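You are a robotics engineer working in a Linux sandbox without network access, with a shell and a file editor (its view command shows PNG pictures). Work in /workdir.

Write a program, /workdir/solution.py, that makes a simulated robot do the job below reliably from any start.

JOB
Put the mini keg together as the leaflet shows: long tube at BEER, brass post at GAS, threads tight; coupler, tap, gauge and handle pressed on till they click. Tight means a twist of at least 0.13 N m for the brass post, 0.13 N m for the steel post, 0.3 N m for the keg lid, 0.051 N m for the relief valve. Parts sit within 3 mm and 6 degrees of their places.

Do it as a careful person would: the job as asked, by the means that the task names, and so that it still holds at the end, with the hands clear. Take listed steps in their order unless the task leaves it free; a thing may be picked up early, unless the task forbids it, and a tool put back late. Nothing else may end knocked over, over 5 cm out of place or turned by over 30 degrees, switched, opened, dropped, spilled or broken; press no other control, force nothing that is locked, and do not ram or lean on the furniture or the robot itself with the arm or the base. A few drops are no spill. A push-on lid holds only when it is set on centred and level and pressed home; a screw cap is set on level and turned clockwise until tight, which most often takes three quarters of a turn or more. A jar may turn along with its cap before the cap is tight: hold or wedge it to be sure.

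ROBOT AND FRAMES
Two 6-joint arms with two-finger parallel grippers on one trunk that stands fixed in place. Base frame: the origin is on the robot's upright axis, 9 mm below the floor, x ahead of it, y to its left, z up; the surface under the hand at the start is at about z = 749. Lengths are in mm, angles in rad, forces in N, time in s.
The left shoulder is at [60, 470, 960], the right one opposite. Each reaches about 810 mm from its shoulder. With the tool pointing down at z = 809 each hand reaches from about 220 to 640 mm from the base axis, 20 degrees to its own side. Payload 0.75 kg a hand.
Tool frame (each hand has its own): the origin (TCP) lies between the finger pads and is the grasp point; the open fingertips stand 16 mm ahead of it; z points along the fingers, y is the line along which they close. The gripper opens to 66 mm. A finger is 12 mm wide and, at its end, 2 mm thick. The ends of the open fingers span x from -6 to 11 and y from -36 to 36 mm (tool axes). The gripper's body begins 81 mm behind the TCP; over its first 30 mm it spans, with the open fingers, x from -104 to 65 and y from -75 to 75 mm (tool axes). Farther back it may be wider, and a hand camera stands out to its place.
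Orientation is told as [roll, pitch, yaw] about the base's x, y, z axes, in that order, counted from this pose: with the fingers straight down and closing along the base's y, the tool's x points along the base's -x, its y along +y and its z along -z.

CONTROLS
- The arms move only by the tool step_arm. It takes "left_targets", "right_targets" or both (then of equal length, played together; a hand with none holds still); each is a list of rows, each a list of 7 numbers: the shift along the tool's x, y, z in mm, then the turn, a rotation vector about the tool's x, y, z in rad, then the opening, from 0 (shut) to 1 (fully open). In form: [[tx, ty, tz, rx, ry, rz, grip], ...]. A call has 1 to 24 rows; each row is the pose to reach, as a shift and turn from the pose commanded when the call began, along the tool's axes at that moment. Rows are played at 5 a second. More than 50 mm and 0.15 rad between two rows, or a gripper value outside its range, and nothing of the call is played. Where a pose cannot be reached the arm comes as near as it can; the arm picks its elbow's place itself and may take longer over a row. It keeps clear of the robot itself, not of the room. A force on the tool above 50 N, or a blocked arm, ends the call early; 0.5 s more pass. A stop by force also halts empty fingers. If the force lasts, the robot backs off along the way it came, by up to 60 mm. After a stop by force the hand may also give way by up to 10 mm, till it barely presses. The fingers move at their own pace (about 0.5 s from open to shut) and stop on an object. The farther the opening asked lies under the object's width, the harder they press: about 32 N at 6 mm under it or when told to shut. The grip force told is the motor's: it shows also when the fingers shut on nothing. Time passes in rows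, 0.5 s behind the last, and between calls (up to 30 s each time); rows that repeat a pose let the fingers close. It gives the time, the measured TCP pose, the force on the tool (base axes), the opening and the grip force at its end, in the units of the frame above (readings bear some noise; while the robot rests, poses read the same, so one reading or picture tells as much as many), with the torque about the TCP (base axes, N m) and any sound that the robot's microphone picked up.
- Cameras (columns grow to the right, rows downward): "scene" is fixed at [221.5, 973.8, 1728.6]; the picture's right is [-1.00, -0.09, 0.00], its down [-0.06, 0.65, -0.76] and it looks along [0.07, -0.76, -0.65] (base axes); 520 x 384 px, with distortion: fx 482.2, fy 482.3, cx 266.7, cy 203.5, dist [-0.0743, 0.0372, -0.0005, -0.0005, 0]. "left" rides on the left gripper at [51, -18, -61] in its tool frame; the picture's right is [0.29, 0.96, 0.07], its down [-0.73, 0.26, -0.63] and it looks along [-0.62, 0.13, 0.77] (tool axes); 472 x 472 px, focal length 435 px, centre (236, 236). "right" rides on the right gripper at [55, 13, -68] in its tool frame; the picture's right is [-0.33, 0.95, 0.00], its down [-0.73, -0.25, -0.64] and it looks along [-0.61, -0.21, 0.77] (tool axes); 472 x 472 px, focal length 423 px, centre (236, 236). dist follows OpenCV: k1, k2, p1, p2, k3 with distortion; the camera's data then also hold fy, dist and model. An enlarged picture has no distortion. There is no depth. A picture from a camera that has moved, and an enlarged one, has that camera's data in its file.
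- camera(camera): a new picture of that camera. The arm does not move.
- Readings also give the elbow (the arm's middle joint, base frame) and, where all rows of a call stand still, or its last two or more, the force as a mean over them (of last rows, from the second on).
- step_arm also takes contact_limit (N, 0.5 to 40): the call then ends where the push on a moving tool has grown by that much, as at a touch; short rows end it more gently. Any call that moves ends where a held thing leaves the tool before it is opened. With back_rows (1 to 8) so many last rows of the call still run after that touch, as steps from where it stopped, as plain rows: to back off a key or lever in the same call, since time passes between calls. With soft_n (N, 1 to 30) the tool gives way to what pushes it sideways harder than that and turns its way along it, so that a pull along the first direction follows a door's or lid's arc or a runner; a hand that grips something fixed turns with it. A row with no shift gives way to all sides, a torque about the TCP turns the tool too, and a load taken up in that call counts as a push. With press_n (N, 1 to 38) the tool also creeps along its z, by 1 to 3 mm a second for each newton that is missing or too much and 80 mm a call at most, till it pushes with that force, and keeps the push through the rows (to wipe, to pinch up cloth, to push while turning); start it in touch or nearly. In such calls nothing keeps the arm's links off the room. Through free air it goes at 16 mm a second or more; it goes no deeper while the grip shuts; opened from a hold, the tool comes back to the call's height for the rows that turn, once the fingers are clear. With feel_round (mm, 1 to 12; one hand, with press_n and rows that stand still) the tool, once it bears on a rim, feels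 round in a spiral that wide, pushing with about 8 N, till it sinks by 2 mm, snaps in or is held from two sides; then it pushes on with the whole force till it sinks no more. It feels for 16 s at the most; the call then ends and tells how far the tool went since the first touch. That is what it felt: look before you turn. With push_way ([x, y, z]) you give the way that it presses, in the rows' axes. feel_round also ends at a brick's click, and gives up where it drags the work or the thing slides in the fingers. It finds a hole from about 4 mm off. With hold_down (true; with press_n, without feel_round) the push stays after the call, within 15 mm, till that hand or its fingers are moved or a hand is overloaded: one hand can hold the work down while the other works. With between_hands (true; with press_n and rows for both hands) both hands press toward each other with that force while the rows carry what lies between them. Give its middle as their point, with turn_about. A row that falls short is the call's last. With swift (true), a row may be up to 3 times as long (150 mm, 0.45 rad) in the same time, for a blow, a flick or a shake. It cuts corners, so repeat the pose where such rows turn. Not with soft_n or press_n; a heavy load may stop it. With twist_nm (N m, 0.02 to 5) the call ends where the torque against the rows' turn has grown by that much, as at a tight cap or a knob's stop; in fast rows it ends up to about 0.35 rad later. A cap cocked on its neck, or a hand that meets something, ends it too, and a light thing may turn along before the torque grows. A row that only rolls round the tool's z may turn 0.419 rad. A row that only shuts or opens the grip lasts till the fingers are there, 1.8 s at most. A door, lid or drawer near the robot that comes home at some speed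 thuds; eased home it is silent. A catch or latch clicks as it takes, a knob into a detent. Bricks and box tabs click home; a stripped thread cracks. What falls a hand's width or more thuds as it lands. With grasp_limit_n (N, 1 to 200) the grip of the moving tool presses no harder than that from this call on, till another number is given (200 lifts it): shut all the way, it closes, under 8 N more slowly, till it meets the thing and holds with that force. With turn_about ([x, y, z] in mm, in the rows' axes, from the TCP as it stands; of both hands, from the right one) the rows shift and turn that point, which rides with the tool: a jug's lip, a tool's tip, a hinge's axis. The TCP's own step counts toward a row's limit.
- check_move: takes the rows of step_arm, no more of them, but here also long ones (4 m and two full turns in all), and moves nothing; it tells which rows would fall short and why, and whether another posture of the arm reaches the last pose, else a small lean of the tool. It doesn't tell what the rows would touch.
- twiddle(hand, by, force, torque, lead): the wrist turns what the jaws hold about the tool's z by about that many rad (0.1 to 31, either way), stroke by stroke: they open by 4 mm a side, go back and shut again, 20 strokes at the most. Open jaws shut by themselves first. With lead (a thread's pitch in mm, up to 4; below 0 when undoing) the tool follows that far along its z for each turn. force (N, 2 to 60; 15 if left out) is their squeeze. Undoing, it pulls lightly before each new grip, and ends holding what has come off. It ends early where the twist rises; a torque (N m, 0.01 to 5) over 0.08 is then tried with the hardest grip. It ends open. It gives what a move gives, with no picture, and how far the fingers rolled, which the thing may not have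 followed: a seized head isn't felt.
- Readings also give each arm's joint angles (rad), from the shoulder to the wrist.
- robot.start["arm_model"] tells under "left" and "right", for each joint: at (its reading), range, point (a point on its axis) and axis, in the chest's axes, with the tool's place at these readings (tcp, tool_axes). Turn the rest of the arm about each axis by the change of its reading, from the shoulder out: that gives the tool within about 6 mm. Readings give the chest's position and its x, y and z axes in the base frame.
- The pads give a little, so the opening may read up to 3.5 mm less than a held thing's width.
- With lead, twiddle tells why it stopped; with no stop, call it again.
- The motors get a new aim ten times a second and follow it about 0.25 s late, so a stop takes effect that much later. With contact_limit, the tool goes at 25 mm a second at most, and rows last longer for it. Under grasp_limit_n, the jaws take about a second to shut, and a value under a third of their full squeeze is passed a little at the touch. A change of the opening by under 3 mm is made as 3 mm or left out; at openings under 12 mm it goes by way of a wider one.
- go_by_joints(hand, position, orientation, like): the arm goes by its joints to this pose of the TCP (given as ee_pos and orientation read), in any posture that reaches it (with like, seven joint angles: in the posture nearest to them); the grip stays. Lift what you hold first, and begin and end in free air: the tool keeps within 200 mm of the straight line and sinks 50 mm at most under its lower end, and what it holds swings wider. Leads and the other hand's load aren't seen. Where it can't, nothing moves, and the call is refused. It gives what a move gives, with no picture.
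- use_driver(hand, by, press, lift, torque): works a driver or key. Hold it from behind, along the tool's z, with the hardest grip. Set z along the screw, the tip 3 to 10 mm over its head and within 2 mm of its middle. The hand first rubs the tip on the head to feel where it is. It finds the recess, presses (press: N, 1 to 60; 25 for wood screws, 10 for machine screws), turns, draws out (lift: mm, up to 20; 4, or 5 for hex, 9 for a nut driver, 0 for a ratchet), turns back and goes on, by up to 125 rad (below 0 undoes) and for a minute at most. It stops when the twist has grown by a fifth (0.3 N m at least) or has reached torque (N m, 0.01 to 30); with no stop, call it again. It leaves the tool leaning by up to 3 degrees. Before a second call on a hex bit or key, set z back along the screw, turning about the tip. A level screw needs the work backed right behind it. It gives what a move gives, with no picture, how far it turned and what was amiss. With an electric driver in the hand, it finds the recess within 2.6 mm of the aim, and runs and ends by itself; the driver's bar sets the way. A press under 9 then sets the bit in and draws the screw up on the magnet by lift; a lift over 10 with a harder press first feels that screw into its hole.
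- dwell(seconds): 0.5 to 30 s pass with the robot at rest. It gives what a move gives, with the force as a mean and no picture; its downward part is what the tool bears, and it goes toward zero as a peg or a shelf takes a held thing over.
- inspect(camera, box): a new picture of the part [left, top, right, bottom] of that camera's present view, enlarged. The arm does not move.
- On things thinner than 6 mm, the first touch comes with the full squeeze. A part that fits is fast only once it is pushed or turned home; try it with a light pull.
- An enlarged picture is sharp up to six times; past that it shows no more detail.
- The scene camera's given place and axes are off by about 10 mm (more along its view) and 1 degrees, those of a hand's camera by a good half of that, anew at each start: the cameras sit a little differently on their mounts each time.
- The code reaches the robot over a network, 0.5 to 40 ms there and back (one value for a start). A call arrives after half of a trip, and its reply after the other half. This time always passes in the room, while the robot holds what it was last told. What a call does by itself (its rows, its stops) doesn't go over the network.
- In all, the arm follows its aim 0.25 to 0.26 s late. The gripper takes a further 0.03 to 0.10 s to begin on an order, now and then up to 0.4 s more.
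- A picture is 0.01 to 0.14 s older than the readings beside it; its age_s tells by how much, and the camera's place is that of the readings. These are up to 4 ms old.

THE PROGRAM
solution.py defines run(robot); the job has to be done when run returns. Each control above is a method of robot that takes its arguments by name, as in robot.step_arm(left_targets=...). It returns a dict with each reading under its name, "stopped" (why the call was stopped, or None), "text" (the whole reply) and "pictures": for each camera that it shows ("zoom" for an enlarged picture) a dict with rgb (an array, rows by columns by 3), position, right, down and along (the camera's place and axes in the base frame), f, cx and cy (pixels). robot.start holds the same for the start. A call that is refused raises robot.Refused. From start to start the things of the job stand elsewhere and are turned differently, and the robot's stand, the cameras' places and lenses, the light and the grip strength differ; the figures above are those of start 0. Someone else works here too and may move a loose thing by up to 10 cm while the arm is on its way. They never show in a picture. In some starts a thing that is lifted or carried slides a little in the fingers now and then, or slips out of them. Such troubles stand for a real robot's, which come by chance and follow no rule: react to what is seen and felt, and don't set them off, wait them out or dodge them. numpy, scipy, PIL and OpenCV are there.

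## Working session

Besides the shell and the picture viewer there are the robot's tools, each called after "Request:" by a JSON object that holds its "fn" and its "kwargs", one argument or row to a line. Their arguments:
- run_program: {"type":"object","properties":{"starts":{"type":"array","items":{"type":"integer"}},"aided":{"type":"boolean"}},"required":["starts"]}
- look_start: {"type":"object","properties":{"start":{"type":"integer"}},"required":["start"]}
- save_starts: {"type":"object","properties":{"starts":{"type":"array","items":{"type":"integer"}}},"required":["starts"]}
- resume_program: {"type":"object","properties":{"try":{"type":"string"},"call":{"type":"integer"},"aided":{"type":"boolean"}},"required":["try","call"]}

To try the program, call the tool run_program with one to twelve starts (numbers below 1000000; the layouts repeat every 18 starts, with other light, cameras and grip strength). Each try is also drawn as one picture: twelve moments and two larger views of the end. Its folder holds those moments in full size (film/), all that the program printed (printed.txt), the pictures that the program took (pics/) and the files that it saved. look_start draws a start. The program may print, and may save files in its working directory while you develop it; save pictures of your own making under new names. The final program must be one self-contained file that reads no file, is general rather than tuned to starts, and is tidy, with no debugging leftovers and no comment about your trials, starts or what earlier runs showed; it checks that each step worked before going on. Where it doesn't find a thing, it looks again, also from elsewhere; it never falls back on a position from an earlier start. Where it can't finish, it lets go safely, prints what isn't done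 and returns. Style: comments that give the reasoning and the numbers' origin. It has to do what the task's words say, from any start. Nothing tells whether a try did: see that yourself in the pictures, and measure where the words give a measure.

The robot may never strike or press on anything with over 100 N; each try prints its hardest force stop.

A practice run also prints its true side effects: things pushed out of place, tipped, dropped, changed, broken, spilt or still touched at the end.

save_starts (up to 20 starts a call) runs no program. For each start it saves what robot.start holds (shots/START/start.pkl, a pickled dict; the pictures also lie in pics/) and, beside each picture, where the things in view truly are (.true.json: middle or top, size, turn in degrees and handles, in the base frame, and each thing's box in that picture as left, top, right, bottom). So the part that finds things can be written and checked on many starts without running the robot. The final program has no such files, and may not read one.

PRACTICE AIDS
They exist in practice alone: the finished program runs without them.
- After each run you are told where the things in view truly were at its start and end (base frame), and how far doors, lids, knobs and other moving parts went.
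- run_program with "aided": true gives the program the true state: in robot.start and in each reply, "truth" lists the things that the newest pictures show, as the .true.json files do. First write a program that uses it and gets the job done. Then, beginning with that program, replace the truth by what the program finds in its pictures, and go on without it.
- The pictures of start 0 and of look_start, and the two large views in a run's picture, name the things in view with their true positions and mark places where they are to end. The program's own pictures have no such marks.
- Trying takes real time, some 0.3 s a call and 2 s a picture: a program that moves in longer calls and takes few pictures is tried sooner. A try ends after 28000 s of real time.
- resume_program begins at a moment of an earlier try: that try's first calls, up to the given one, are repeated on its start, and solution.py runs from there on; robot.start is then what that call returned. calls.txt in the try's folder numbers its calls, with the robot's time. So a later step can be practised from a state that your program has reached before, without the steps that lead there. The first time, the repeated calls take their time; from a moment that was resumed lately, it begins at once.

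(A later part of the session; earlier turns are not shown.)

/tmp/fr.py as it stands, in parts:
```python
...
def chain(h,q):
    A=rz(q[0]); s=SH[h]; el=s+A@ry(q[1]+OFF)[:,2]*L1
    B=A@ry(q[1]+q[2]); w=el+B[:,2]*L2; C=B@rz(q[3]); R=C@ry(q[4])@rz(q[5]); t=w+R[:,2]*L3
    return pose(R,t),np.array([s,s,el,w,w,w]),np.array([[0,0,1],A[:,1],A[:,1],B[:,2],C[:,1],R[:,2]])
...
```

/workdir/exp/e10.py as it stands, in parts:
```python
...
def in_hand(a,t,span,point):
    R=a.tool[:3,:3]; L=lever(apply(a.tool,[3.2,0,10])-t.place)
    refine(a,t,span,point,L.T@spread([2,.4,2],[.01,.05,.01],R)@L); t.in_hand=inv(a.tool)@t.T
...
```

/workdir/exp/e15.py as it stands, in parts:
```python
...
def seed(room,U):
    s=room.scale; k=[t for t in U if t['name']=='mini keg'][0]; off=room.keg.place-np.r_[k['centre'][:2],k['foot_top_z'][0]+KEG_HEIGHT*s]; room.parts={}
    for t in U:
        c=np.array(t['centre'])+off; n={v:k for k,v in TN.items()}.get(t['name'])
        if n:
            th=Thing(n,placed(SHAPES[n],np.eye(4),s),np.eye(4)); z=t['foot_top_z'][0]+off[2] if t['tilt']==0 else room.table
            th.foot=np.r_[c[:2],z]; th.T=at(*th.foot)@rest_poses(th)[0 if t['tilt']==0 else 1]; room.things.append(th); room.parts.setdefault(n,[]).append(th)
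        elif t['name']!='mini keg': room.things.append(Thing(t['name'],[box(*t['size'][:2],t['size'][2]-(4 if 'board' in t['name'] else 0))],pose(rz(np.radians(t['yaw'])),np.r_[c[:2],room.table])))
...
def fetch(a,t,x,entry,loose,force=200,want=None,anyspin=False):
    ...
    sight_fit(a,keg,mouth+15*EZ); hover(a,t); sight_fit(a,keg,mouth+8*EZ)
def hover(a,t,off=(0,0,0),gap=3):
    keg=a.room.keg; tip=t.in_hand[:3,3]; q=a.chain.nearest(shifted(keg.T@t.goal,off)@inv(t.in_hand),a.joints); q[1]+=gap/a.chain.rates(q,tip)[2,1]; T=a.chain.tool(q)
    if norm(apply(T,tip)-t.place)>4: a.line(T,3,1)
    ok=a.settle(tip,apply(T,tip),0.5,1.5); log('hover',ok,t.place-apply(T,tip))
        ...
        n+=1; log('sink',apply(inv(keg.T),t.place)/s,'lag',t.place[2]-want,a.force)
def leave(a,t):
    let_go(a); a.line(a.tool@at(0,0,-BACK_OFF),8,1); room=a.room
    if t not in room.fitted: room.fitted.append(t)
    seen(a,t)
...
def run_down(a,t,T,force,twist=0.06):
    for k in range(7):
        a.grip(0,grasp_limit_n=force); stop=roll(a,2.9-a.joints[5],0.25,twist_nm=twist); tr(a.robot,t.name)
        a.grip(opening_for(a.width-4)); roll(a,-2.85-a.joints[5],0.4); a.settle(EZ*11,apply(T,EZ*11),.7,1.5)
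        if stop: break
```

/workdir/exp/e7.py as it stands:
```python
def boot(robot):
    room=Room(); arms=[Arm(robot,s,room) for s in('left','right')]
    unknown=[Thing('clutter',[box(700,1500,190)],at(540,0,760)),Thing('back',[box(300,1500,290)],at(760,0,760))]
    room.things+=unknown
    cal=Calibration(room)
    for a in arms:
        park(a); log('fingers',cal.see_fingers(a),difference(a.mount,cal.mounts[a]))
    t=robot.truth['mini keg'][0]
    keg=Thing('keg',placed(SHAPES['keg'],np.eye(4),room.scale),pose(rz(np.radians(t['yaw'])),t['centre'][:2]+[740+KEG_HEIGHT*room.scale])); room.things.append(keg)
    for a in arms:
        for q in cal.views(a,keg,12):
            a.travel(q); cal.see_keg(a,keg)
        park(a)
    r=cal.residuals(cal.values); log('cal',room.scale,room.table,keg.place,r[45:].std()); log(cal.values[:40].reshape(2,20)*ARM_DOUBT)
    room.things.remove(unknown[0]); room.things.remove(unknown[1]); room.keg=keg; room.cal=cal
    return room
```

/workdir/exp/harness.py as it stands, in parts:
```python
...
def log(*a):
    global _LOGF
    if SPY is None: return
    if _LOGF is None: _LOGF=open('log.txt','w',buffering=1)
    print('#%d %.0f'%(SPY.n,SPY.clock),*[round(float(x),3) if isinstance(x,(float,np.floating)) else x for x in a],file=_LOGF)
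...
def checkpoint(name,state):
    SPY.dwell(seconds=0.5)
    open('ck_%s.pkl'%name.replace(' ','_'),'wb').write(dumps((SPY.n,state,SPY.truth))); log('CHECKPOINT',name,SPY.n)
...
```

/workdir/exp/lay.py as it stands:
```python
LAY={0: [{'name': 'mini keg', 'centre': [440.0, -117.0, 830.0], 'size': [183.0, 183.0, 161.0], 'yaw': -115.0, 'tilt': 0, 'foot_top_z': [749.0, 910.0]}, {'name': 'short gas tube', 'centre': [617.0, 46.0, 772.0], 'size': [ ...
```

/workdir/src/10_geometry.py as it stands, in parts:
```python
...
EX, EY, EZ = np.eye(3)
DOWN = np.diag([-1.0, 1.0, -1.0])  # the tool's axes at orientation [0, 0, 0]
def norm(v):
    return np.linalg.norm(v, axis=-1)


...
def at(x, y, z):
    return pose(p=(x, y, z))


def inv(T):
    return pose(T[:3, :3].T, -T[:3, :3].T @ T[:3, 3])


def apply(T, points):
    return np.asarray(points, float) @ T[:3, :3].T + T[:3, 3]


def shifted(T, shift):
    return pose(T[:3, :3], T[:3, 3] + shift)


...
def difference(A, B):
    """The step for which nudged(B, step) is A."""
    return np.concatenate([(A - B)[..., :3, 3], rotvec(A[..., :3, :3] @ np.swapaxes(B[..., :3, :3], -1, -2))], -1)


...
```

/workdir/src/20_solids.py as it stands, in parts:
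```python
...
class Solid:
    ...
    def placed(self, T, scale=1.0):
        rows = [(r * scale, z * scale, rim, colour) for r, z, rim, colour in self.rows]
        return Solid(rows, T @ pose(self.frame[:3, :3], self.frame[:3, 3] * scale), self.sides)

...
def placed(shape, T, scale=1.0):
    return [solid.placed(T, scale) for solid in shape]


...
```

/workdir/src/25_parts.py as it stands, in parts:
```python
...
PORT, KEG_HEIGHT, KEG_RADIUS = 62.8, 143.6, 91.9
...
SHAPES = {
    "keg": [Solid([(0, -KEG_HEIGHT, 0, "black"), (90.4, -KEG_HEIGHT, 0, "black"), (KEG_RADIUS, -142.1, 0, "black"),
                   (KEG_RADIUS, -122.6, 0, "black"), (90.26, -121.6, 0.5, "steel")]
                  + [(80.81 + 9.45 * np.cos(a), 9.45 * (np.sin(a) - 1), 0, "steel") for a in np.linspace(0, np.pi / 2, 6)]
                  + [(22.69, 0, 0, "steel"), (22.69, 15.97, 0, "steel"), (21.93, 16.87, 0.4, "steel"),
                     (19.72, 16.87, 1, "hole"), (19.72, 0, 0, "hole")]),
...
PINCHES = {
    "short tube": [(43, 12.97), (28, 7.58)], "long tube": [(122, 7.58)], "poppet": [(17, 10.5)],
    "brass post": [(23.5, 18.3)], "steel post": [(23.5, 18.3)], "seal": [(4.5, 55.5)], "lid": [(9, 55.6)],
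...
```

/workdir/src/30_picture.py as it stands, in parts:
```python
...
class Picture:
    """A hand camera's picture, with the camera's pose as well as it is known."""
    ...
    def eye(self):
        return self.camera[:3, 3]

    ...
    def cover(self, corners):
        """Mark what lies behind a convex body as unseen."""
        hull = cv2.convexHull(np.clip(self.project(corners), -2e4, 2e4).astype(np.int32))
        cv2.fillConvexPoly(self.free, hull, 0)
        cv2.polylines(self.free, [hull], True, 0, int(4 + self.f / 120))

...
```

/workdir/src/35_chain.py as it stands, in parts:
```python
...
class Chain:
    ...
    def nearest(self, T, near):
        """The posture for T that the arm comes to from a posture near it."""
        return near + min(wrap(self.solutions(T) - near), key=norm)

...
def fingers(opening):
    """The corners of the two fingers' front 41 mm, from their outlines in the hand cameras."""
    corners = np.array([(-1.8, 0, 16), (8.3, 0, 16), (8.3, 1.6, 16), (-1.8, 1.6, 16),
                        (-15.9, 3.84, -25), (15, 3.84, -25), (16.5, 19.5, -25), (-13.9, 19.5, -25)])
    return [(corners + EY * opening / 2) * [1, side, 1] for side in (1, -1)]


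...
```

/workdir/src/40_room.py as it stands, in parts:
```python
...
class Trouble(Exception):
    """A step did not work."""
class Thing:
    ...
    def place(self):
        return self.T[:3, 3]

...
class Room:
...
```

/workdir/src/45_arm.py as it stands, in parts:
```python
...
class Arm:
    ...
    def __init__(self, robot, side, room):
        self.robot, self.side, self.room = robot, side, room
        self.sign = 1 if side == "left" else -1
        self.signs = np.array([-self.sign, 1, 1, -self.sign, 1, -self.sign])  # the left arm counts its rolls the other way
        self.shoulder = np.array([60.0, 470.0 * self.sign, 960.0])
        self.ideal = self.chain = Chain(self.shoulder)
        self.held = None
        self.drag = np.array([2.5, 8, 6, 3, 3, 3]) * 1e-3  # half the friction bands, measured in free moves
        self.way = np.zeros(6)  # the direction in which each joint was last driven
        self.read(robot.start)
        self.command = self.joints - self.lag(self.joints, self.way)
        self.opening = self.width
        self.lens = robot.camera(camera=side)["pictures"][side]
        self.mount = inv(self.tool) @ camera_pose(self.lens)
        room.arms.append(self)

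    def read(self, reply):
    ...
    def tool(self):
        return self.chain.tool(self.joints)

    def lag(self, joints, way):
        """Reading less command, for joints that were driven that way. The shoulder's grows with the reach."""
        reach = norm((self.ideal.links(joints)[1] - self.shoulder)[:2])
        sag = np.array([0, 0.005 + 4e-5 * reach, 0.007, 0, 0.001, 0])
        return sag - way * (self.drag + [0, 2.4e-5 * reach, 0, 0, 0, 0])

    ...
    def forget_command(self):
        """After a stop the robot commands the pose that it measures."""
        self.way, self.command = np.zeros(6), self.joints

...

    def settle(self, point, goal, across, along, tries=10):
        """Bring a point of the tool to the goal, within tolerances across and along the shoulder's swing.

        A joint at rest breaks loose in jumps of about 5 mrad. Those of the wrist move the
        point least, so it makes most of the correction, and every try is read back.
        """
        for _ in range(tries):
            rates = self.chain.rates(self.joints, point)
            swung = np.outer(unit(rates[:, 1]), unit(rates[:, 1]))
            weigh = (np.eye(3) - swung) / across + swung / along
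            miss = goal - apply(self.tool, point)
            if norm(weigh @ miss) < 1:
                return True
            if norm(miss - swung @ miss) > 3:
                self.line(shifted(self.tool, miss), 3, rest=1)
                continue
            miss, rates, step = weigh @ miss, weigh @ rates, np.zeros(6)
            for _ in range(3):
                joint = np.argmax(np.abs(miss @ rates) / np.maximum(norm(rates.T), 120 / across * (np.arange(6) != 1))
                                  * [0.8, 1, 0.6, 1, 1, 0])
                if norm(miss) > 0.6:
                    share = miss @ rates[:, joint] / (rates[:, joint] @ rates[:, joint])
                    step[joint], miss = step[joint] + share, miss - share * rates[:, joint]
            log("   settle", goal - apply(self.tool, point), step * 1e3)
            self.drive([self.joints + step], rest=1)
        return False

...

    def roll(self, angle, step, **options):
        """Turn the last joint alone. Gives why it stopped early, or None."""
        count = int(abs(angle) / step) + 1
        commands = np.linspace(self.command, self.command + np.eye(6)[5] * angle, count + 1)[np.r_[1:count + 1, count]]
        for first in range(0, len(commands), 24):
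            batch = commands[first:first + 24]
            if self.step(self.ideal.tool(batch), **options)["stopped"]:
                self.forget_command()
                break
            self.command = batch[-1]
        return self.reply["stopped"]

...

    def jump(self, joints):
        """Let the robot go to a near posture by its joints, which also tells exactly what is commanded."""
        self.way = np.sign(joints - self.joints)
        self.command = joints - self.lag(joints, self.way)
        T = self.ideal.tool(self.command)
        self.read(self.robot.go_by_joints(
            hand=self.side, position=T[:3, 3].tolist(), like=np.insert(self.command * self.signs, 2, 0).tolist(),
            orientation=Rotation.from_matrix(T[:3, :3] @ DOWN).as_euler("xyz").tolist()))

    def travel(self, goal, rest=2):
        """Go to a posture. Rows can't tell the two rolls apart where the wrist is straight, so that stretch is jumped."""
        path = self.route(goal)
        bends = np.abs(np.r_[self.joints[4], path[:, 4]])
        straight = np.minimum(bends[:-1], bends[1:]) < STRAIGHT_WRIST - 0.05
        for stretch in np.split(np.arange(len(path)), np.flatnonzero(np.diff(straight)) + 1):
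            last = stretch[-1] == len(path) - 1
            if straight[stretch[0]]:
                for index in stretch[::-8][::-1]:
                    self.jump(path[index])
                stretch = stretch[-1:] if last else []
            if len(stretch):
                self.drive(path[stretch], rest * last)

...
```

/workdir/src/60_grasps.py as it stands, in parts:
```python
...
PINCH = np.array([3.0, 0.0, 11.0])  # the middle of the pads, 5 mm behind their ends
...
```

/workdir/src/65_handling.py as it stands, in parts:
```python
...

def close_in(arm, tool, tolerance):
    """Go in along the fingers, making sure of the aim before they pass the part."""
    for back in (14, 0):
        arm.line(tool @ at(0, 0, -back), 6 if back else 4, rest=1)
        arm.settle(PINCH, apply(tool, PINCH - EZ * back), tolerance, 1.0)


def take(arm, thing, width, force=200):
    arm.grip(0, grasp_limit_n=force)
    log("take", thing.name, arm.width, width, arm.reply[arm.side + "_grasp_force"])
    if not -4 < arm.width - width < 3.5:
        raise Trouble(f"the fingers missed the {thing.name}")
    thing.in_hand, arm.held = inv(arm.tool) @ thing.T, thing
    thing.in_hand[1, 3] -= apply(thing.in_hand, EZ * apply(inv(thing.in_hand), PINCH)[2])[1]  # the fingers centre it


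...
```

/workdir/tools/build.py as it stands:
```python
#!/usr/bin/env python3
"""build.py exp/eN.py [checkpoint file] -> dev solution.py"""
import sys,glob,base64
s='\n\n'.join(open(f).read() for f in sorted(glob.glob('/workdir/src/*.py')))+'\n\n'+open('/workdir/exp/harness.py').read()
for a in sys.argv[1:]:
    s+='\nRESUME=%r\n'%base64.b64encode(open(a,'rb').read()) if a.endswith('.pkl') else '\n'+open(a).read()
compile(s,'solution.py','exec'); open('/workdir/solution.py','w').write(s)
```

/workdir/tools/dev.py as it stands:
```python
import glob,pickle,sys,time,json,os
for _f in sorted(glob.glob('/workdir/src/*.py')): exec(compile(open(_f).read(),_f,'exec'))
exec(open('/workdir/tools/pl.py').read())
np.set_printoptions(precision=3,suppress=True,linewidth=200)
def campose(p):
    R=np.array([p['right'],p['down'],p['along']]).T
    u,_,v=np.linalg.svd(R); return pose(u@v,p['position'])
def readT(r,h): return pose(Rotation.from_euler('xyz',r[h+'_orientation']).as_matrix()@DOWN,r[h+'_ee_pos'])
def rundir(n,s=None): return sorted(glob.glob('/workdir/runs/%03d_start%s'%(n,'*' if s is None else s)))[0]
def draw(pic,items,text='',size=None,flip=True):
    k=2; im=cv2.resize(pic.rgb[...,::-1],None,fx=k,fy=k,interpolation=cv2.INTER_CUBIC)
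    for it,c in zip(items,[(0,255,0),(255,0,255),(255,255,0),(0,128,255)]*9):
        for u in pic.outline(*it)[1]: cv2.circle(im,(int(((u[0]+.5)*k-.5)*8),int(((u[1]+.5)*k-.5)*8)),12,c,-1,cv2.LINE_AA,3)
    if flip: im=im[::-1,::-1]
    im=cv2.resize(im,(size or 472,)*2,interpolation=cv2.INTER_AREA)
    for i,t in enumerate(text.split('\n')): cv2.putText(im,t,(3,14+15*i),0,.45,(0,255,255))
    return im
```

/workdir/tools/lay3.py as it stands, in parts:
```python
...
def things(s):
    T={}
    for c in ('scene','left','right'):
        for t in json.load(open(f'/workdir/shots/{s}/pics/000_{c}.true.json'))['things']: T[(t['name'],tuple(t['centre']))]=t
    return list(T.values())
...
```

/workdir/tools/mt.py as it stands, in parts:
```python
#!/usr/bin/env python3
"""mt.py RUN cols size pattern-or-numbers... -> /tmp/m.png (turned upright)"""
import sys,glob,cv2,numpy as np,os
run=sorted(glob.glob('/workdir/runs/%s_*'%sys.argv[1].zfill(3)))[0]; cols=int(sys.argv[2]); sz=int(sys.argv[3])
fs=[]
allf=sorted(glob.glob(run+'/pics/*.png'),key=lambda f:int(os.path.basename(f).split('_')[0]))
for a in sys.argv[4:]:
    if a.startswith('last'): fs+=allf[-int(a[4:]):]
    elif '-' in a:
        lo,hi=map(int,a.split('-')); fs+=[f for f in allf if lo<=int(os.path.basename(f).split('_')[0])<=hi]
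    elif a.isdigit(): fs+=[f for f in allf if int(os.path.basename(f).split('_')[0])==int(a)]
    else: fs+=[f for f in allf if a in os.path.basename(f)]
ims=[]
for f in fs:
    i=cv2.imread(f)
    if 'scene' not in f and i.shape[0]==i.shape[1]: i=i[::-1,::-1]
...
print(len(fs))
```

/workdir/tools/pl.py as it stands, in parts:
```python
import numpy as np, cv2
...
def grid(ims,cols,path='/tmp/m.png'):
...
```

```bash
cd /workdir && python3 - <<'E'
import re
s=open('src/45_arm.py').read()
a=s.index('    def settle('); b=s.index('    def roll(')
s=s[:a]+'''    def hop(self, command):
        """Go to a near command by the joints. That ends within 0.3 mm of the same place each time; rows scatter by 1 mm."""
        T = self.ideal.tool(command)
        try:
            self.read(self.robot.go_by_joints(
                hand=self.side, position=T[:3, 3].tolist(), like=np.insert(command * self.signs, 2, 0).tolist(),
                orientation=Rotation.from_matrix(T[:3, :3] @ DOWN).as_euler("xyz").tolist()))
        except self.robot.Refused as refusal:
            raise Trouble(f"the {self.side} arm was refused a move: {refusal}") from None
        self.command = command
        if self.reply["stopped"]:
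            self.forget_command()
            raise Trouble(f"the {self.side} arm was stopped: {self.reply['stopped']}")

    def aim(self, T, point, onward, tolerance, tries=5):
        """Come to the pose T so that a point of the tool is exact, ready to glide on in the direction onward.

        Every joint takes a run-up from the side it will come from, so its friction
        lags it alike each time, and the miss of one try corrects the next.
        """
        goal = self.chain.nearest(T, self.joints)
        behind = self.chain.nearest(shifted(T, -3 * onward), goal)
        self.way = np.where(goal >= behind, 1, -1)
        self.lead = self.lag(goal, self.way)
        run_up = behind - self.way * 0.007 + self.lead - self.lag(goal, -self.way)
        for attempt in range(tries):
            self.hop(run_up - self.lead)
            self.hop(goal - self.lead)
            miss = apply(self.tool, point) - apply(T, point)
            log("   aim", miss)
            if norm(miss - 0.6 * (miss @ onward) * onward) < tolerance:
                break
            self.lead = self.lead + (self.joints - goal) * (0.6 if attempt else 1.0)

    def glide(self, T):
        """Go on to a near pose with the lead that the last aim found."""
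        self.hop(self.chain.nearest(T, self.joints) - self.lead)

'''+s[b:]
a=s.index('    def jump('); b=s.index('    def travel(')
s=s[:a]+s[b:]
s=s.replace('''                    self.jump(path[index])
''','''                    self.way = np.sign(path[index] - self.joints)
                    self.hop(path[index] - self.lag(path[index], self.way))
''').replace("so that stretch is jumped","so that stretch is hopped")
s=s.replace('''        self.read(robot.start)
''','''        self.lead = np.zeros(6)
        self.read(robot.start)
''')
open('src/45_arm.py','w').write(s)
s=open('src/65_handling.py').read()
a=s.index('def close_in('); b=s.index('def take(')
s=s[:a]+'''def close_in(arm, tool, tolerance):
    """Go in along the fingers, making sure of the aim before they pass the part."""
    arm.aim(tool @ at(0, 0, -18), PINCH, tool[:3, 2], tolerance)
    arm.glide(tool)
    log("   in", difference(arm.tool, tool))


'''+s[b:]
open('src/65_handling.py','w').write(s)
s=open('src/25_parts.py').read()
s=s.replace('[(43, 12.97), (28, 7.58)]','[(34, 7.58), (27, 7.58)]')
open('src/25_parts.py','w').write(s)
s=open('exp/e15.py').read()
a=s.index('def hover('); b=s.index('def leave(')
s=s[:a]+'''def hover(a,t,gap=3):
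    keg=a.room.keg; a.aim(shifted(keg.T@t.goal,EZ*gap)@inv(t.in_hand),t.in_hand[:3,3],-EZ,0.4)
def sink(a,t,loose,over=3.5):
    keg=a.room.keg; s=a.room.scale; G=keg.T@t.goal
    if norm((t.place-G[:3,3])[:2])>.5: hover(a,t,2)
    z=keg.place[2]+loose*s; want=t.place[2]; n=0; off=np.zeros(3)
    while t.place[2]>z+.7 and want>t.place[2]-over:
        want=min(want,t.place[2])-min(6 if n<4 else 25,max(t.place[2]-z,1.5)); T=shifted(G,off); T[2,3]=want; a.glide(T@inv(t.in_hand))
        e=(G[:3,3]-t.place)*[1,1,0]; off=np.clip(off+.7*e*(norm(e)>.5),-2,2)
        n+=1; log('sink',apply(inv(keg.T),t.place)/s,'lag',t.place[2]-want,a.force)
'''+s[b:]
s=s.replace("; a.settle(EZ*11,apply(T,EZ*11),.7,1.5)","; a.glide(T)")
open('exp/e15.py','w').write(s)
E
cat > exp/e16.py <<'E'
def main(robot,room):
    for a in room.arms: a.signs=np.array([-a.sign, 1, 1, -a.sign, 1, -a.sign])
    room.things.insert(0,Room().things[0]); room.fitted=[]; del room.cal
    seed(room,LAY[7]+[dict(name='leaflet',centre=[714,-179,859],size=[435,199,275],yaw=-89)]); L,R=room.arms; P=room.parts
    for n,k,x,entry,loose in (('short tube',0,-PORT,11.18,-5),('long tube',0,PORT,11.18,-99),('poppet',0,-PORT,13.1,8.3),('poppet',1,PORT,13.1,8.3),('brass post',0,-PORT,33.5,7),('steel post',0,PORT,33.5,7)):
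        t=P[n][k]; fetch(L,t,x,entry,loose); sink(L,t,loose); leave(L,t); checkpoint(n+str(k),room)
E
python3 tools/build.py exp/e7.py exp/lay.py exp/e15.py exp/e16.py runs/012_start7/ck_cal.pkl
```

```text
(no output)
```

Request:
{"fn": "resume_program", "kwargs": {
  "try": "012_start7",
  "call": 77,
  "aided": true
}}

```text
start 7: the program ran to its end; ended at 460 s after 273 calls; force stops 0; side effects: keg poppet1 is still touched; picture: runs/024_start7/film.png
truly, at the start (base frame, mm): mini keg middle [319.0, 37.0, 825.0], turned -175.0 degrees; short gas tube middle [326.0, 323.0, 760.0], turned 88.0 degrees; poppet middle [557.0, 260.0, 775.0], turned 30.0 degrees; long dip tube middle [535.0, 376.0, 819.0], turned -54.0 degrees; poppet middle [568.0, 203.0, 775.0], turned -33.0 degrees; lid seal middle [486.0, -172.0, 757.0], turned -75.0 degrees; brass post middle [372.0, 235.0, 753.0], turned -105.0 degrees; gas coupler middle [567.0, 59.0, 749.0], turned 172.0 degrees; steel post middle [432.0, 257.0, 747.0], turned -74.0 degrees; beer tap middle [317.0, -358.0, 746.0], turned 79.0 degrees; keg lid middle [316.0, 408.0, 748.0], turned -104.0 degrees; relief valve middle [324.0, 239.0, 745.0], turned -104.0 degrees; pressure gauge middle [415.0, -196.0, 745.0], turned -71.0 degrees; tap handle middle [413.0, -127.0, 746.0], turned 151.0 degrees; tube rack middle [552.0, 287.0, 751.0], turned -79.0 degrees; drying board middle [505.0, -244.0, 746.0], turned -75.0 degrees
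truly, at the end (base frame, mm): mini keg middle [319.0, 37.0, 825.0], turned -175.0 degrees; poppet middle [389.0, 44.0, 918.0], turned 8.0 degrees; long dip tube middle [249.0, 32.0, 830.0], turned -102.0 degrees; poppet middle [110.0, 40.0, 146.0], turned -157.0 degrees; lid seal middle [486.0, -172.0, 757.0], turned -75.0 degrees; brass post middle [389.0, 43.0, 920.0], turned -54.0 degrees; gas coupler middle [567.0, 59.0, 749.0], turned 172.0 degrees; steel post middle [249.0, 31.0, 920.0], turned 170.0 degrees; beer tap middle [317.0, -358.0, 746.0], turned 79.0 degrees; keg lid middle [316.0, 408.0, 748.0], turned -104.0 degrees; relief valve middle [324.0, 239.0, 745.0], turned -104.0 degrees; drying board middle [505.0, -244.0, 746.0], turned -75.0 degrees
calls 350 clock 459.8 cpu 21 wall 262
```

```bash
cd /workdir && cut -c1-150 runs/024_start7/log.txt | grep -v 'plan\|examine\|relook\|  keg\|CHECK'
```

```text
#86 170    aim [3.381 0.557 0.047]
#88 172    aim [-0.456 -0.141  0.09 ]
#89 172    in [-0.38   0.162  0.373 -0.001  0.001  0.003]
#90 174 take short tube 7.1 8.502 32.8
#97 184   part 0.735 99.683 [ 0.525  0.124  0.096  0.005 -0.01  -0.   ] in keg [-63.352   0.182  27.381]
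#99 186    aim [0.686 0.532 0.812]
#101 188    aim [ 0.343 -0.343 -0.437]
#103 189    aim [ 0.27  -0.178 -0.101]
#107 189   part 0.787 94.427 [-0.477 -0.262 -0.284 -0.009  0.012  0.   ] in keg [-62.57    0.361  13.519]
#108 191 sink [-62.93    0.144   8.406] lag 0.265 [ 0.  -1.1  1.5]
#109 192 sink [-63.146   0.086   2.306] lag -0.576 [ 0.3 -1.4  2. ]
#110 192 sink [-62.98   -0.009  -3.302] lag -0.291 [ 1.  -1.   1.5]
#111 193 sink [-62.932  -0.176  -4.995] lag 0.006 [ 0.2 -0.2  2.1]
#117 196 SEEN short tube 0.519 [-62.549   0.08  -31.796] [ 0.009  0.002 -2.094]
#118 196 TRUTH short tube [([389.0, 43.0, 885.0], -175.0, 0, [860.0, 910.0])]
#128 215    aim [0.47  1.126 0.737]
#130 216    aim [-0.03  -0.183 -1.341]
#132 218    aim [0.461 0.007 0.038]
#133 219    in [ 0.21   0.053 -0.35  -0.004  0.003  0.005]
#134 220 take long tube 7.1 8.502 32.8
#141 232   part 0.846 24.798 [ 0.847  0.94   0.327  0.008 -0.006  0.   ] in keg [58.978 -2.627 26.96 ]
#143 234    aim [ 2.215 -0.077 -0.056]
#145 236    aim [-0.413  0.508  0.131]
#147 237    aim [-0.464 -0.425  0.938]
#149 239    aim [-0.271  0.449 -0.189]
#151 240    aim [ 0.457  0.056 -0.788]
#155 240   part 0.862 29.529 [ 0.047 -0.193 -0.382  0.001 -0.    -0.   ] in keg [62.277  0.126 12.778]
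#157 243    aim [1.511 0.507 0.411]
#159 244    aim [ 0.467 -0.077 -0.659]
#161 246    aim [ 0.048 -0.218  0.346]
#162 247 sink [62.074 -0.215  7.976] lag 0.061 [ 1.5 -0.2  2.1]
#163 248 sink [62.086 -0.119  2.454] lag -0.133 [-0.1  0.1  1.5]
#164 248 sink [62.22  -0.273 -2.797] lag 0.109 [ 1.3 -0.7  2.3]
#165 249 sink [61.746  0.279 -8.142] lag 0.115 [ 0.3 -0.7  2.4]
#166 250 sink [ 62.263   0.183 -30.018] lag 0.577 [ 0.7 -0.9  2.1]
#167 251 sink [ 62.612  -0.215 -52.095] lag 0.814 [ 0.8 -1.   2.1]
#168 252 sink [ 62.387  -0.049 -74.44 ] lag 0.751 [ 1.4 -0.7  1.2]
#169 252 sink [ 62.543   0.156 -96.853] lag 0.611 [ 0.6 -0.3  1.9]
#170 253 sink [ 62.906   0.311 -99.079] lag 0.523 [ 1.3 -0.8  2.4]
#176 256 SEEN long tube 0.592 [  62.889   -0.125 -130.004] [-0.    -0.004  2.356]
#177 256 TRUTH long tube [([249.0, 32.0, 830.0], -102.0, 0, [750.0, 910.0])]
#187 276    aim [ 1.457 -0.248  0.874]
#189 277    aim [-0.347 -0.081  0.185]
#190 278    in [-1.479  0.462 -1.176  0.001  0.006 -0.001]
#191 279 take poppet 10.5 11.777 32.4
#198 290   part 0.561 83.454 [ 0.086 -0.319  0.816  0.007 -0.003  0.   ] in keg [-61.57    0.484  29.838]
#200 292    aim [ 0.608 -0.475  1.36 ]
#202 294    aim [-0.308 -0.38   0.061]
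#204 296    aim [-0.373 -0.167 -0.135]
#206 297    aim [ 0.311  0.18  -0.121]
#210 297   part 0.548 78.564 [ 0.17  -0.146 -0.405 -0.014 -0.004  0.   ] in keg [-63.197   0.19   15.231]
#211 299 sink [-62.567  -1.253   7.067] lag -3.158 [-5.1  3.7  0.6]
#217 302 SEEN poppet 0.685 [-62.614  -1.062   7.329] [-0.01   0.009 -2.622]
#218 302 TRUTH poppet [([389.0, 44.0, 918.0], 8.0, 0, [904.0, 932.0]), ([565.0, 202.0, 775.0], -33.0, 0, [761.0, 789.0])]
#228 322    aim [-0.638  0.352 -0.913]
#230 323    aim [ 0.241 -0.114  0.667]
#231 324    in [ 0.094 -0.095 -0.155  0.005  0.004 -0.001]
#232 325 take poppet 10.5 11.777 33.3
#241 342   part 0.533 90.965 [-0.482 -1.163 -0.907 -0.047 -0.002  0.002] in keg [61.099  2.001 29.033]
#243 344    aim [-0.178 -1.294  1.837]
#245 346    aim [ 0.493  0.434 -0.285]
#247 348    aim [ 0.069 -0.092  0.129]
#251 348   part 0.484 87.772 [-0.122  0.143 -0.852 -0.008  0.003  0.   ] in keg [62.872 -0.045 15.206]
#252 349 sink [62.706 -0.025  8.707] lag -1.29 [ 0.7 -0.9  0.6]
#253 350   >> step_arm None {'heard': 'thud'}
#254 352   >> step_arm None {'heard': 'thud'}
#258 352 SEEN poppet 0.195 [63.177  0.358  0.524] [0.044 0.042 2.352]
#259 352 TRUTH poppet [([389.0, 44.0, 918.0], 8.0, 0, [904.0, 932.0]), ([110.0, 40.0, 146.0], -157.0, 89, [137.0, 154.0])]
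#272 380    aim [ 2.278 -0.762  0.594]
#274 382    aim [0.122 0.091 0.463]
#275 382    in [-0.002  0.473  0.544  0.001  0.001 -0.001]
#276 384 take brass post 19.4 20.526 32.8
#283 393   part 0.592 260.524 [ 0.549 -0.12   0.739  0.009 -0.007 -0.003] in keg [-63.619  -2.491  49.754]
#285 396    aim [1.199 0.013 0.223]
#287 397    aim [0.318 0.068 0.103]
#291 397   part 0.597 250.103 [-0.174 -0.072 -1.171 -0.011  0.008 -0.016] in keg [-63.054  -0.074  35.172]
#292 399 sink [-64.135  -0.953  29.374] lag -0.504 [ 2.  -1.7  1.3]
#293 399 sink [-63.558  -0.473  23.903] lag -0.137 [ 1.6 -1.   2.5]
#294 400 sink [-63.145  -0.856  17.935] lag -0.694 [ 1.4 -0.9  1.2]
#295 401 sink [-63.51   -0.173  12.59 ] lag 0.005 [ 1.3 -1.   1. ]
#296 402 sink [-62.78   -0.242   5.833] lag -1.305 [ 1.2 -0.1  0.5]
#302 405 SEEN brass post 0.618 [-62.782   0.034   6.55 ] [ 0.003  0.005 -1.028]
#303 405 TRUTH brass post [([389.0, 43.0, 920.0], -54.0, 0, [903.0, 938.0])]
#313 425    aim [ 1.241 -1.662  1.287]
#315 426    aim [ 0.247 -0.042  0.035]
#316 427    in [-0.345  1.114 -0.395  0.002  0.002 -0.   ]
#317 428 take steel post 19.0 20.526 33.7
#325 442   part 0.659 346.935 [-0.281  0.124  0.038 -0.004  0.004  0.001] in keg [63.938  0.284 47.267]
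#327 445    aim [-1.191 -1.185 -0.318]
#329 447    aim [ 0.156  0.771 -0.498]
#331 448    aim [ 0.613 -0.143  0.044]
#333 450    aim [-0.305  0.149  0.367]
#337 450   part 0.654 342.961 [ 0.062 -0.353 -0.484  0.004 -0.005 -0.008] in keg [63.013  0.078 36.059]
#338 452 sink [62.565 -0.048 28.763] lag -2.184 [-0.2  1.6  0.5]
#339 452 sink [62.424 -0.198 21.578] lag -2.059 [0.1 0.9 1.1]
#340 453 sink [62.56  -0.253 14.305] lag -2.158 [-0.1  0.1  0.3]
#341 454 sink [62.466 -0.041  7.673] lag -1.438 [-0.3  0.   0.7]
#342 454 sink [62.798  0.022  6.178] lag -0.177 [-1.7  1.6  3.5]
#348 458 SEEN steel post 0.601 [63.013 -0.582  6.642] [-0.011  0.016  2.879]
#349 458 TRUTH steel post [([249.0, 31.0, 920.0], 170.0, 0, [903.0, 938.0])]
```

```bash
cd /workdir && ls runs/024_start7/pics | grep png | tr '\n' ' '; grep -n '^ *25[0-5]' runs/024_start7/calls.txt | cut -c1-200; head -3 runs/024_start7/calls.txt | cut -c1-200; cat > tools/pics.py <<'E'
#!/usr/bin/env python3
"""pics.py RUN[:start] cols size calls... [-o] -> /tmp/m.png ; pictures by CALL number (a-b ranges); -o overlays the model as believed at the time"""
exec(open('/workdir/tools/dev.py').read())
def load_run(spec):
    d=rundir(*map(int,str(spec).split(':'))); calls,looks=pickle.load(open(d+'/calls.pkl','rb'))
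    files=sorted(glob.glob(d+'/pics/*_zoom.png'),key=lambda f:int(os.path.basename(f).split('_')[0]))
    ns=[c[0] for c in calls if c[1]=='inspect']; F=dict(zip(ns,files[-len(ns):] if ns else []))
    return d,{c[0]:c for c in calls},looks,F
def get_pic(looks,F,n):
    L=looks[n]; p=Picture(dict(rgb=cv2.imread(F[n])[...,::-1].copy(),f=L['f'],cx=L['centre'][0]+.5,cy=L['centre'][1]+.5),L['camera'])
    for finger in fingers(L['width']): p.cover(apply(L['tool'],np.vstack([finger[:4],finger[:4]+1.4*(finger[4:]-finger[:4])])))
    return p
if __name__=='__main__' and 'pics.py' in sys.argv[0]:
    d,C,looks,F=load_run(sys.argv[1]); ims=[]
    for a in sys.argv[4:]:
        if a=='-o': continue
        r=list(map(int,a.split('-')))
        for n in sorted(F):
            if r[0]<=n<=r[-1] and n in looks:
                L=looks[n]; p=get_pic(looks,F,n); it=[(placed(SHAPES[k],np.eye(4),L['scale']),T) for k,T,h in L['things'] if k in SHAPES] if '-o' in sys.argv else []
                ims.append(draw(p,it,'%d %s'%(n,L['side']),int(sys.argv[3])))
    grid(ims,int(sys.argv[2])); print(len(ims))
E
python3 tools/pics.py 24 4 380 223-226 240-241 250-251 257-258
```

```text
101_zoom.png 105_zoom.png 107_zoom.png 119_zoom.png 120_zoom.png 121_zoom.png 122_zoom.png 129_zoom.png 130_zoom.png 131_zoom.png 132_zoom.png 140_zoom.png 141_zoom.png 142_zoom.png 143_zoom.png 144_scene.png 148_zoom.png 151_zoom.png 153_zoom.png 166_zoom.png 167_zoom.png 168_zoom.png 169_zoom.png 181_zoom.png 182_zoom.png 183_zoom.png 184_zoom.png 203_zoom.png 204_zoom.png 205_zoom.png 206_zoom.png 207_scene.png 211_zoom.png 214_zoom.png 216_zoom.png 227_zoom.png 228_zoom.png 229_zoom.png 230_zoom.png 239_zoom.png 240_zoom.png 241_zoom.png 242_zoom.png 246_zoom.png 247_zoom.png 248_zoom.png 249_zoom.png 250_scene.png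 254_zoom.png 256_zoom.png 259_zoom.png 272_zoom.png 273_zoom.png 274_zoom.png 275_zoom.png 282_zoom.png 283_zoom.png 284_zoom.png 285_zoom.png 289_zoom.png 290_zoom.png 291_zoom.png 292_zoom.png 293_scene.png 299_zoom.png 303_zoom.png 305_zoom.png 316_zoom.png 317_zoom.png 318_zoom.png 319_zoom.png 324_zoom.png 325_zoom.png 326_zoom.png 327_zoom.png 335_zoom.png 336_zoom.png 337_zoom.png 338_zoom.png 339_scene.png 343_zoom.png 345_zoom.png 347_zoom.png 359_zoom.png 360_zoom.png 361_zoom.png 362_zoom.png 371_zoom.png 372_zoom.png 373_zoom.png 374_zoom.png 383_zoom.png 384_zoom.png 385_zoom.png 386_zoom.png 387_scene.png 250:250 347.7 s inspect
251:251 347.7 s inspect
252:252 349.0 s go_by_joints
253:253 350.2 s step_arm
254:254 351.9 s step_arm
255:255 352.0 s inspect
1 0.0 s camera
2 0.1 s camera
3 2.7 s step_arm
8
```

View /tmp/m.png

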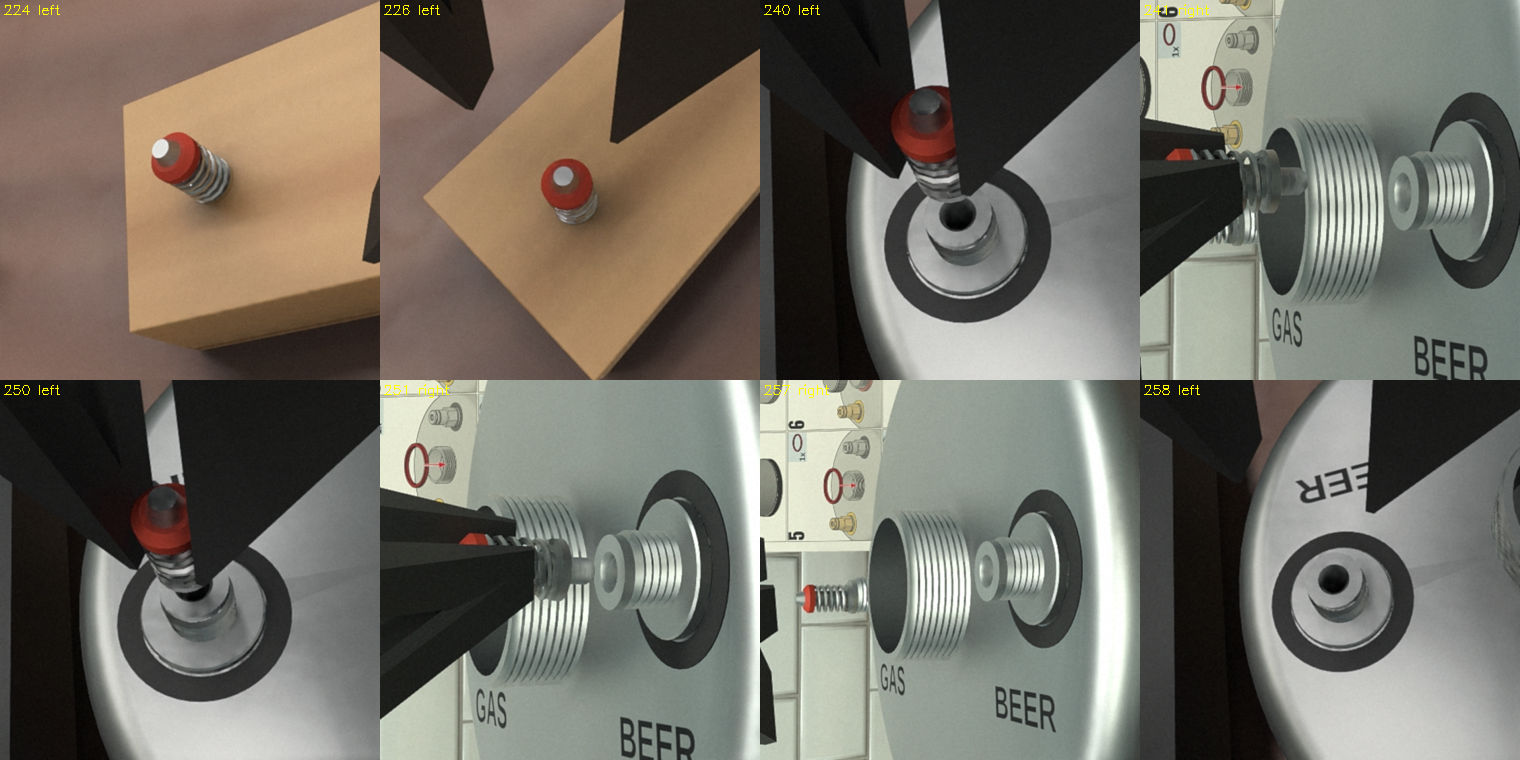

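```bash
cd /workdir && cat > /tmp/a.py <<'E'
import pickle
calls,looks=pickle.load(open('/workdir/runs/024_start7/calls.pkl','rb')); C={c[0]:c for c in calls}
for n in(211,212,247,250,251,252,253,254):
    r=C[n][3]; print(n,str(C[n][2])[:150],r['left_ee_pos'],r['left_orientation'],r['left_contact_force'],r['left_grip_width'])
E
python3 /tmp/a.py
```

```text
211 {'hand': 'left', 'position': [390.85919413942884, 47.30018503524959, 935.9310518044331], 'like': [0.8567263340060515, 0.5975935795053051, 0.0, 1.11297 [389.4, 48.3, 930.8] [0.007, 0.164, 1.358] [-5.1, 3.7, 0.6] 10.5
212 {'left_targets': [[0.0, 0.0, 0.0, 0.0, 0.0, 0.0, 0.3409090909090909], [0.0, 0.0, 0.0, 0.0, 0.0, 0.0, 0.3409090909090909]]} [389.6, 48.4, 930.8] [0.007, 0.164, 1.356] [1.2, -0.5, 0.8] 22.4
247 {'hand': 'left', 'position': [250.910198555833, 32.89770408271565, 944.0244305872898], 'like': [1.1114979067816193, 0.39499951988464216, 0.0, 1.418507 [249.9, 32.6, 943.3] [0.012, 0.128, 1.099] [0.5, -2.1, 1.9] 10.5Traceback (most recent call last):
  File "/tmp/a.py", line 4, in <module>
    r=C[n][3]; print(n,str(C[n][2])[:150],r['left_ee_pos'],r['left_orientation'],r['left_contact_force'],r['left_grip_width'])
                                          ~^^^^^^^^^^^^^^^
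KeyError: 'left_ee_pos'
```

```bash
cd /workdir && sed -i 's/211,212,247,250,251,/247,/' /tmp/a.py && python3 /tmp/a.py; cat > exp/e19.py <<'E'
def main(robot,room):
    def snap():
        robot.inspect(camera='right',box=[166,166,306,306]); r=robot.camera(camera='left'); print([(t['centre'],t['tilt'],t['foot_top_z']) for t in r['truth'] if t['name'] in('poppet','long dip tube')])
    snap()
    for w in(8,12,13,16,22):
        r=robot.step_arm(left_targets=[[0,0,0,0,0,0,w/66]]*2); print(w,r['left_grip_width'],r['left_grasp_force'],r.get('heard')); snap()
E
python3 tools/build.py exp/e19.py
```

```text
247 {'hand': 'left', 'position': [250.910198555833, 32.89770408271565, 944.0244305872898], 'like': [1.1114979067816193, 0.39499951988464216, 0.0, 1.418507 [249.9, 32.6, 943.3] [0.012, 0.128, 1.099] [0.5, -2.1, 1.9] 10.5
252 {'hand': 'left', 'position': [250.9794468472199, 32.513611590792934, 938.1723879047739], 'like': [1.1142285580979385, 0.4048143863659914, 0.0, 1.42231 [250.2, 32.4, 936.0] [0.018, 0.124, 1.1] [0.7, -0.9, 0.6] 10.5
253 {'left_targets': [[0.0, 0.0, 0.0, 0.0, 0.0, 0.0, 0.3409090909090909], [0.0, 0.0, 0.0, 0.0, 0.0, 0.0, 0.3409090909090909]]} [250.8, 32.6, 935.3] [0.016, 0.121, 1.1] [0.3, -0.2, 1.7] 22.4
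254 {'left_targets': [[3.2797735260263465, -3.3570429672660964, -29.28524859917036, 0.03786504136771668, 0.023092573371184404, 0.0029375363197248995, 0.34 [254.0, 37.6, 975.2] [0.014, 0.122, 1.103] [-0.4, 1.3, -3.4] 22.4
```

Request:
{"fn": "resume_program", "kwargs": {
  "try": "024_start7",
  "call": 252,
  "aided": true
}}

```text
start 7: the program ran to its end; ended at 355 s after 17 calls; force stops 0; side effects: the hand isn't clear of keg beer tube; picture: runs/025_start7/film.png
truly, at the start (base frame, mm): mini keg middle [319.0, 37.0, 825.0], turned -175.0 degrees; short gas tube middle [326.0, 323.0, 760.0], turned 88.0 degrees; poppet middle [557.0, 260.0, 775.0], turned 30.0 degrees; long dip tube middle [535.0, 376.0, 819.0], turned -54.0 degrees; poppet middle [568.0, 203.0, 775.0], turned -33.0 degrees; lid seal middle [486.0, -172.0, 757.0], turned -75.0 degrees; brass post middle [372.0, 235.0, 753.0], turned -105.0 degrees; gas coupler middle [567.0, 59.0, 749.0], turned 172.0 degrees; steel post middle [432.0, 257.0, 747.0], turned -74.0 degrees; beer tap middle [317.0, -358.0, 746.0], turned 79.0 degrees; keg lid middle [316.0, 408.0, 748.0], turned -104.0 degrees; relief valve middle [324.0, 239.0, 745.0], turned -104.0 degrees; pressure gauge middle [415.0, -196.0, 745.0], turned -71.0 degrees; tap handle middle [413.0, -127.0, 746.0], turned 151.0 degrees; tube rack middle [552.0, 287.0, 751.0], turned -79.0 degrees; drying board middle [505.0, -244.0, 746.0], turned -75.0 degrees
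truly, at the end (base frame, mm): mini keg middle [319.0, 37.0, 825.0], turned -175.0 degrees; poppet middle [389.0, 44.0, 918.0], turned 8.0 degrees; long dip tube middle [249.0, 32.0, 830.0], turned -102.0 degrees; poppet middle [250.0, 32.0, 918.0], turned -98.0 degrees; lid seal middle [486.0, -172.0, 757.0], turned -75.0 degrees; brass post middle [372.0, 235.0, 753.0], turned -105.0 degrees; gas coupler middle [567.0, 59.0, 749.0], turned 172.0 degrees; steel post middle [432.0, 257.0, 747.0], turned -74.0 degrees; beer tap middle [317.0, -358.0, 746.0], turned 79.0 degrees; keg lid middle [316.0, 408.0, 748.0], turned -104.0 degrees; relief valve middle [324.0, 239.0, 745.0], turned -104.0 degrees; pressure gauge middle [415.0, -196.0, 745.0], turned -71.0 degrees; tap handle middle [413.0, -127.0, 746.0], turned 151.0 degrees; drying board middle [505.0, -244.0, 746.0], turned -75.0 degrees; tube rack middle [550.0, 286.0, 751.0], turned -80.0 degrees
[([249.0, 32.0, 830.0], 0, [750.0, 910.0]), ([249.0, 31.0, 922.0], 3, [907.0, 936.0])]
8 10.5 17.4 None
[([249.0, 32.0, 830.0], 0, [750.0, 910.0]), ([250.0, 31.0, 921.0], 3, [906.0, 936.0])]
12 11.6 0.0 None
[([249.0, 32.0, 830.0], 0, [750.0, 910.0]), ([250.0, 32.0, 918.0], 1, [903.0, 933.0])]
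13 11.6 0.1 None
[([249.0, 32.0, 830.0], 0, [750.0, 910.0]), ([250.0, 32.0, 918.0], 1, [903.0, 933.0])]
16 15.6 0.0 None
[([249.0, 32.0, 830.0], 0, [750.0, 910.0]), ([250.0, 32.0, 918.0], 0, [904.0, 932.0])]
22 21.8 0.1 None
[([249.0, 32.0, 830.0], 0, [750.0, 910.0]), ([250.0, 32.0, 918.0], 0, [904.0, 932.0])]
calls 17 clock 354.9 cpu 0 wall 12
```

```bash
cd /workdir && python3 tools/mt.py 25 6 250 last12
```

```text
12
```

View /tmp/m.png

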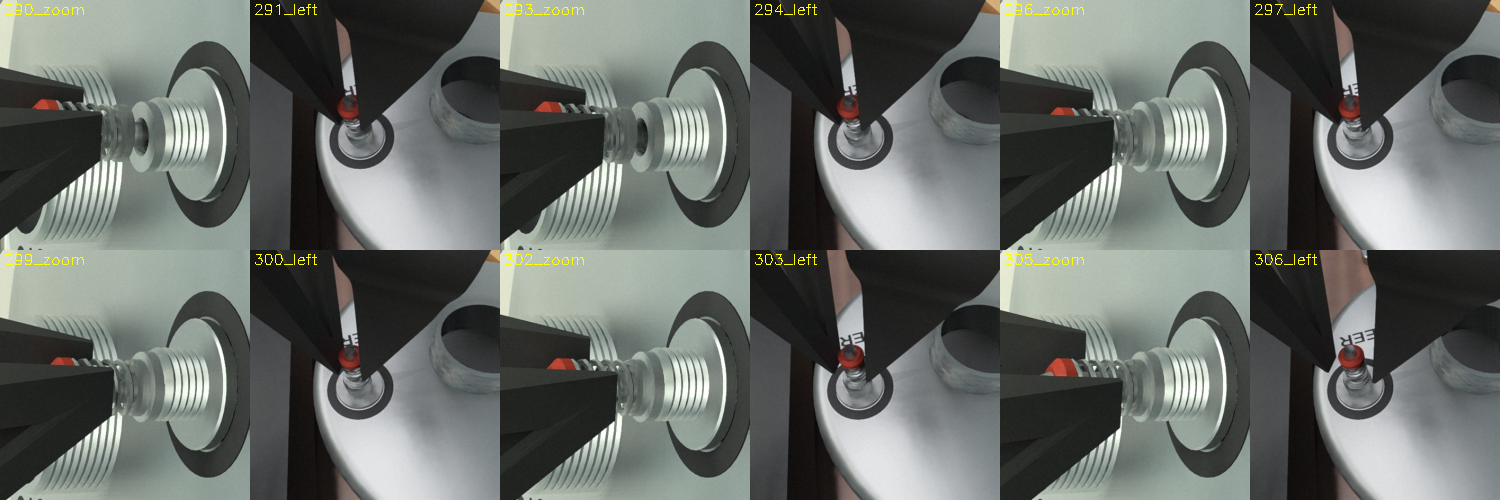

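```bash
cd /workdir && cat tools/fitshape.py | cut -c1-200; python3 tools/pics.py 24 3 520 216 241 251 -o
```

```text
def fitshape(make,x0,sig,obs,iters=4,reach=(2,1.5,1,1),minscore=0.3,verbose=True):
    """make(x,pic)->shape. obs: list of dict(pics,T,prior,expected,others). joint GN over shape params and poses"""
    x=np.array(x0,float); sig=np.array(sig,float); free=np.flatnonzero(sig>0)
    for it in range(iters):
        rc=reach[min(it,len(reach)-1)]
        H=np.diag(sig[free]**-2.); g=-H@(x-x0)[free]; sc=[]
        for o in obs:
            f=fit_outline(o['pics'],lambda p:make(x,p),o['T'],o['prior'],o.get('others',()),(rc*1.5,rc,1),o['expected']); o['T']=T=f.T; o['score']=f.score; sc.append(f.score)
            if f.score<minscore: continue
            A=[];r=[];w=[]
            for p in o['pics']:
                P,u,n,wt=p.outline(make(x,p),T,o.get('others',()))
                if len(P)<3: continue
                off,cl=p.nearest_edges(u,n,rc); pull=p.pull(P,n); J=np.zeros((len(P),len(free)))
                from scipy.spatial import cKDTree
                eye=apply(inv(T),p.eye); gap=5*p.mm_per_pixel(T[:3,3])
                for k,j in enumerate(free):
                    y=x.copy(); y[j]+=1e-4
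                    Q=apply(T,np.vstack([s.outline(eye,gap) for s in make(y,p)])[:,:3]); d,i=cKDTree(Q).query(P)
                    J[:,k]=((Q[i]-P)*pull).sum(1)/1e-4*(d<2e-2)
                A.append(np.c_[J,pull,np.cross(P-T[:3,3],pull)]); r.append(off); w.append(wt*cl/(1+(off/rc)**2)**2)
            A=np.vstack(A);r=np.concatenate(r);w=np.concatenate(w); M=A.T@(A*w[:,None]); b=A.T@(w*r); m=len(free)
            M[m:,m:]+=o['prior']; b[m:]-=o['prior']@difference(T,o['expected']); K=M[:m,m:]@np.linalg.inv(M[m:,m:])
            H+=M[:m,:m]-K@M[m:,:m]; g+=b[:m]-K@b[m:]
        x[free]+=np.linalg.solve(H,g)
        if verbose: print('it',it,'score',np.round(np.percentile(sc,[10,50,90]),3))
    sd=np.zeros(len(x)); sd[free]=np.sqrt(np.diag(np.linalg.inv(H)))
    return x,sd
3
```

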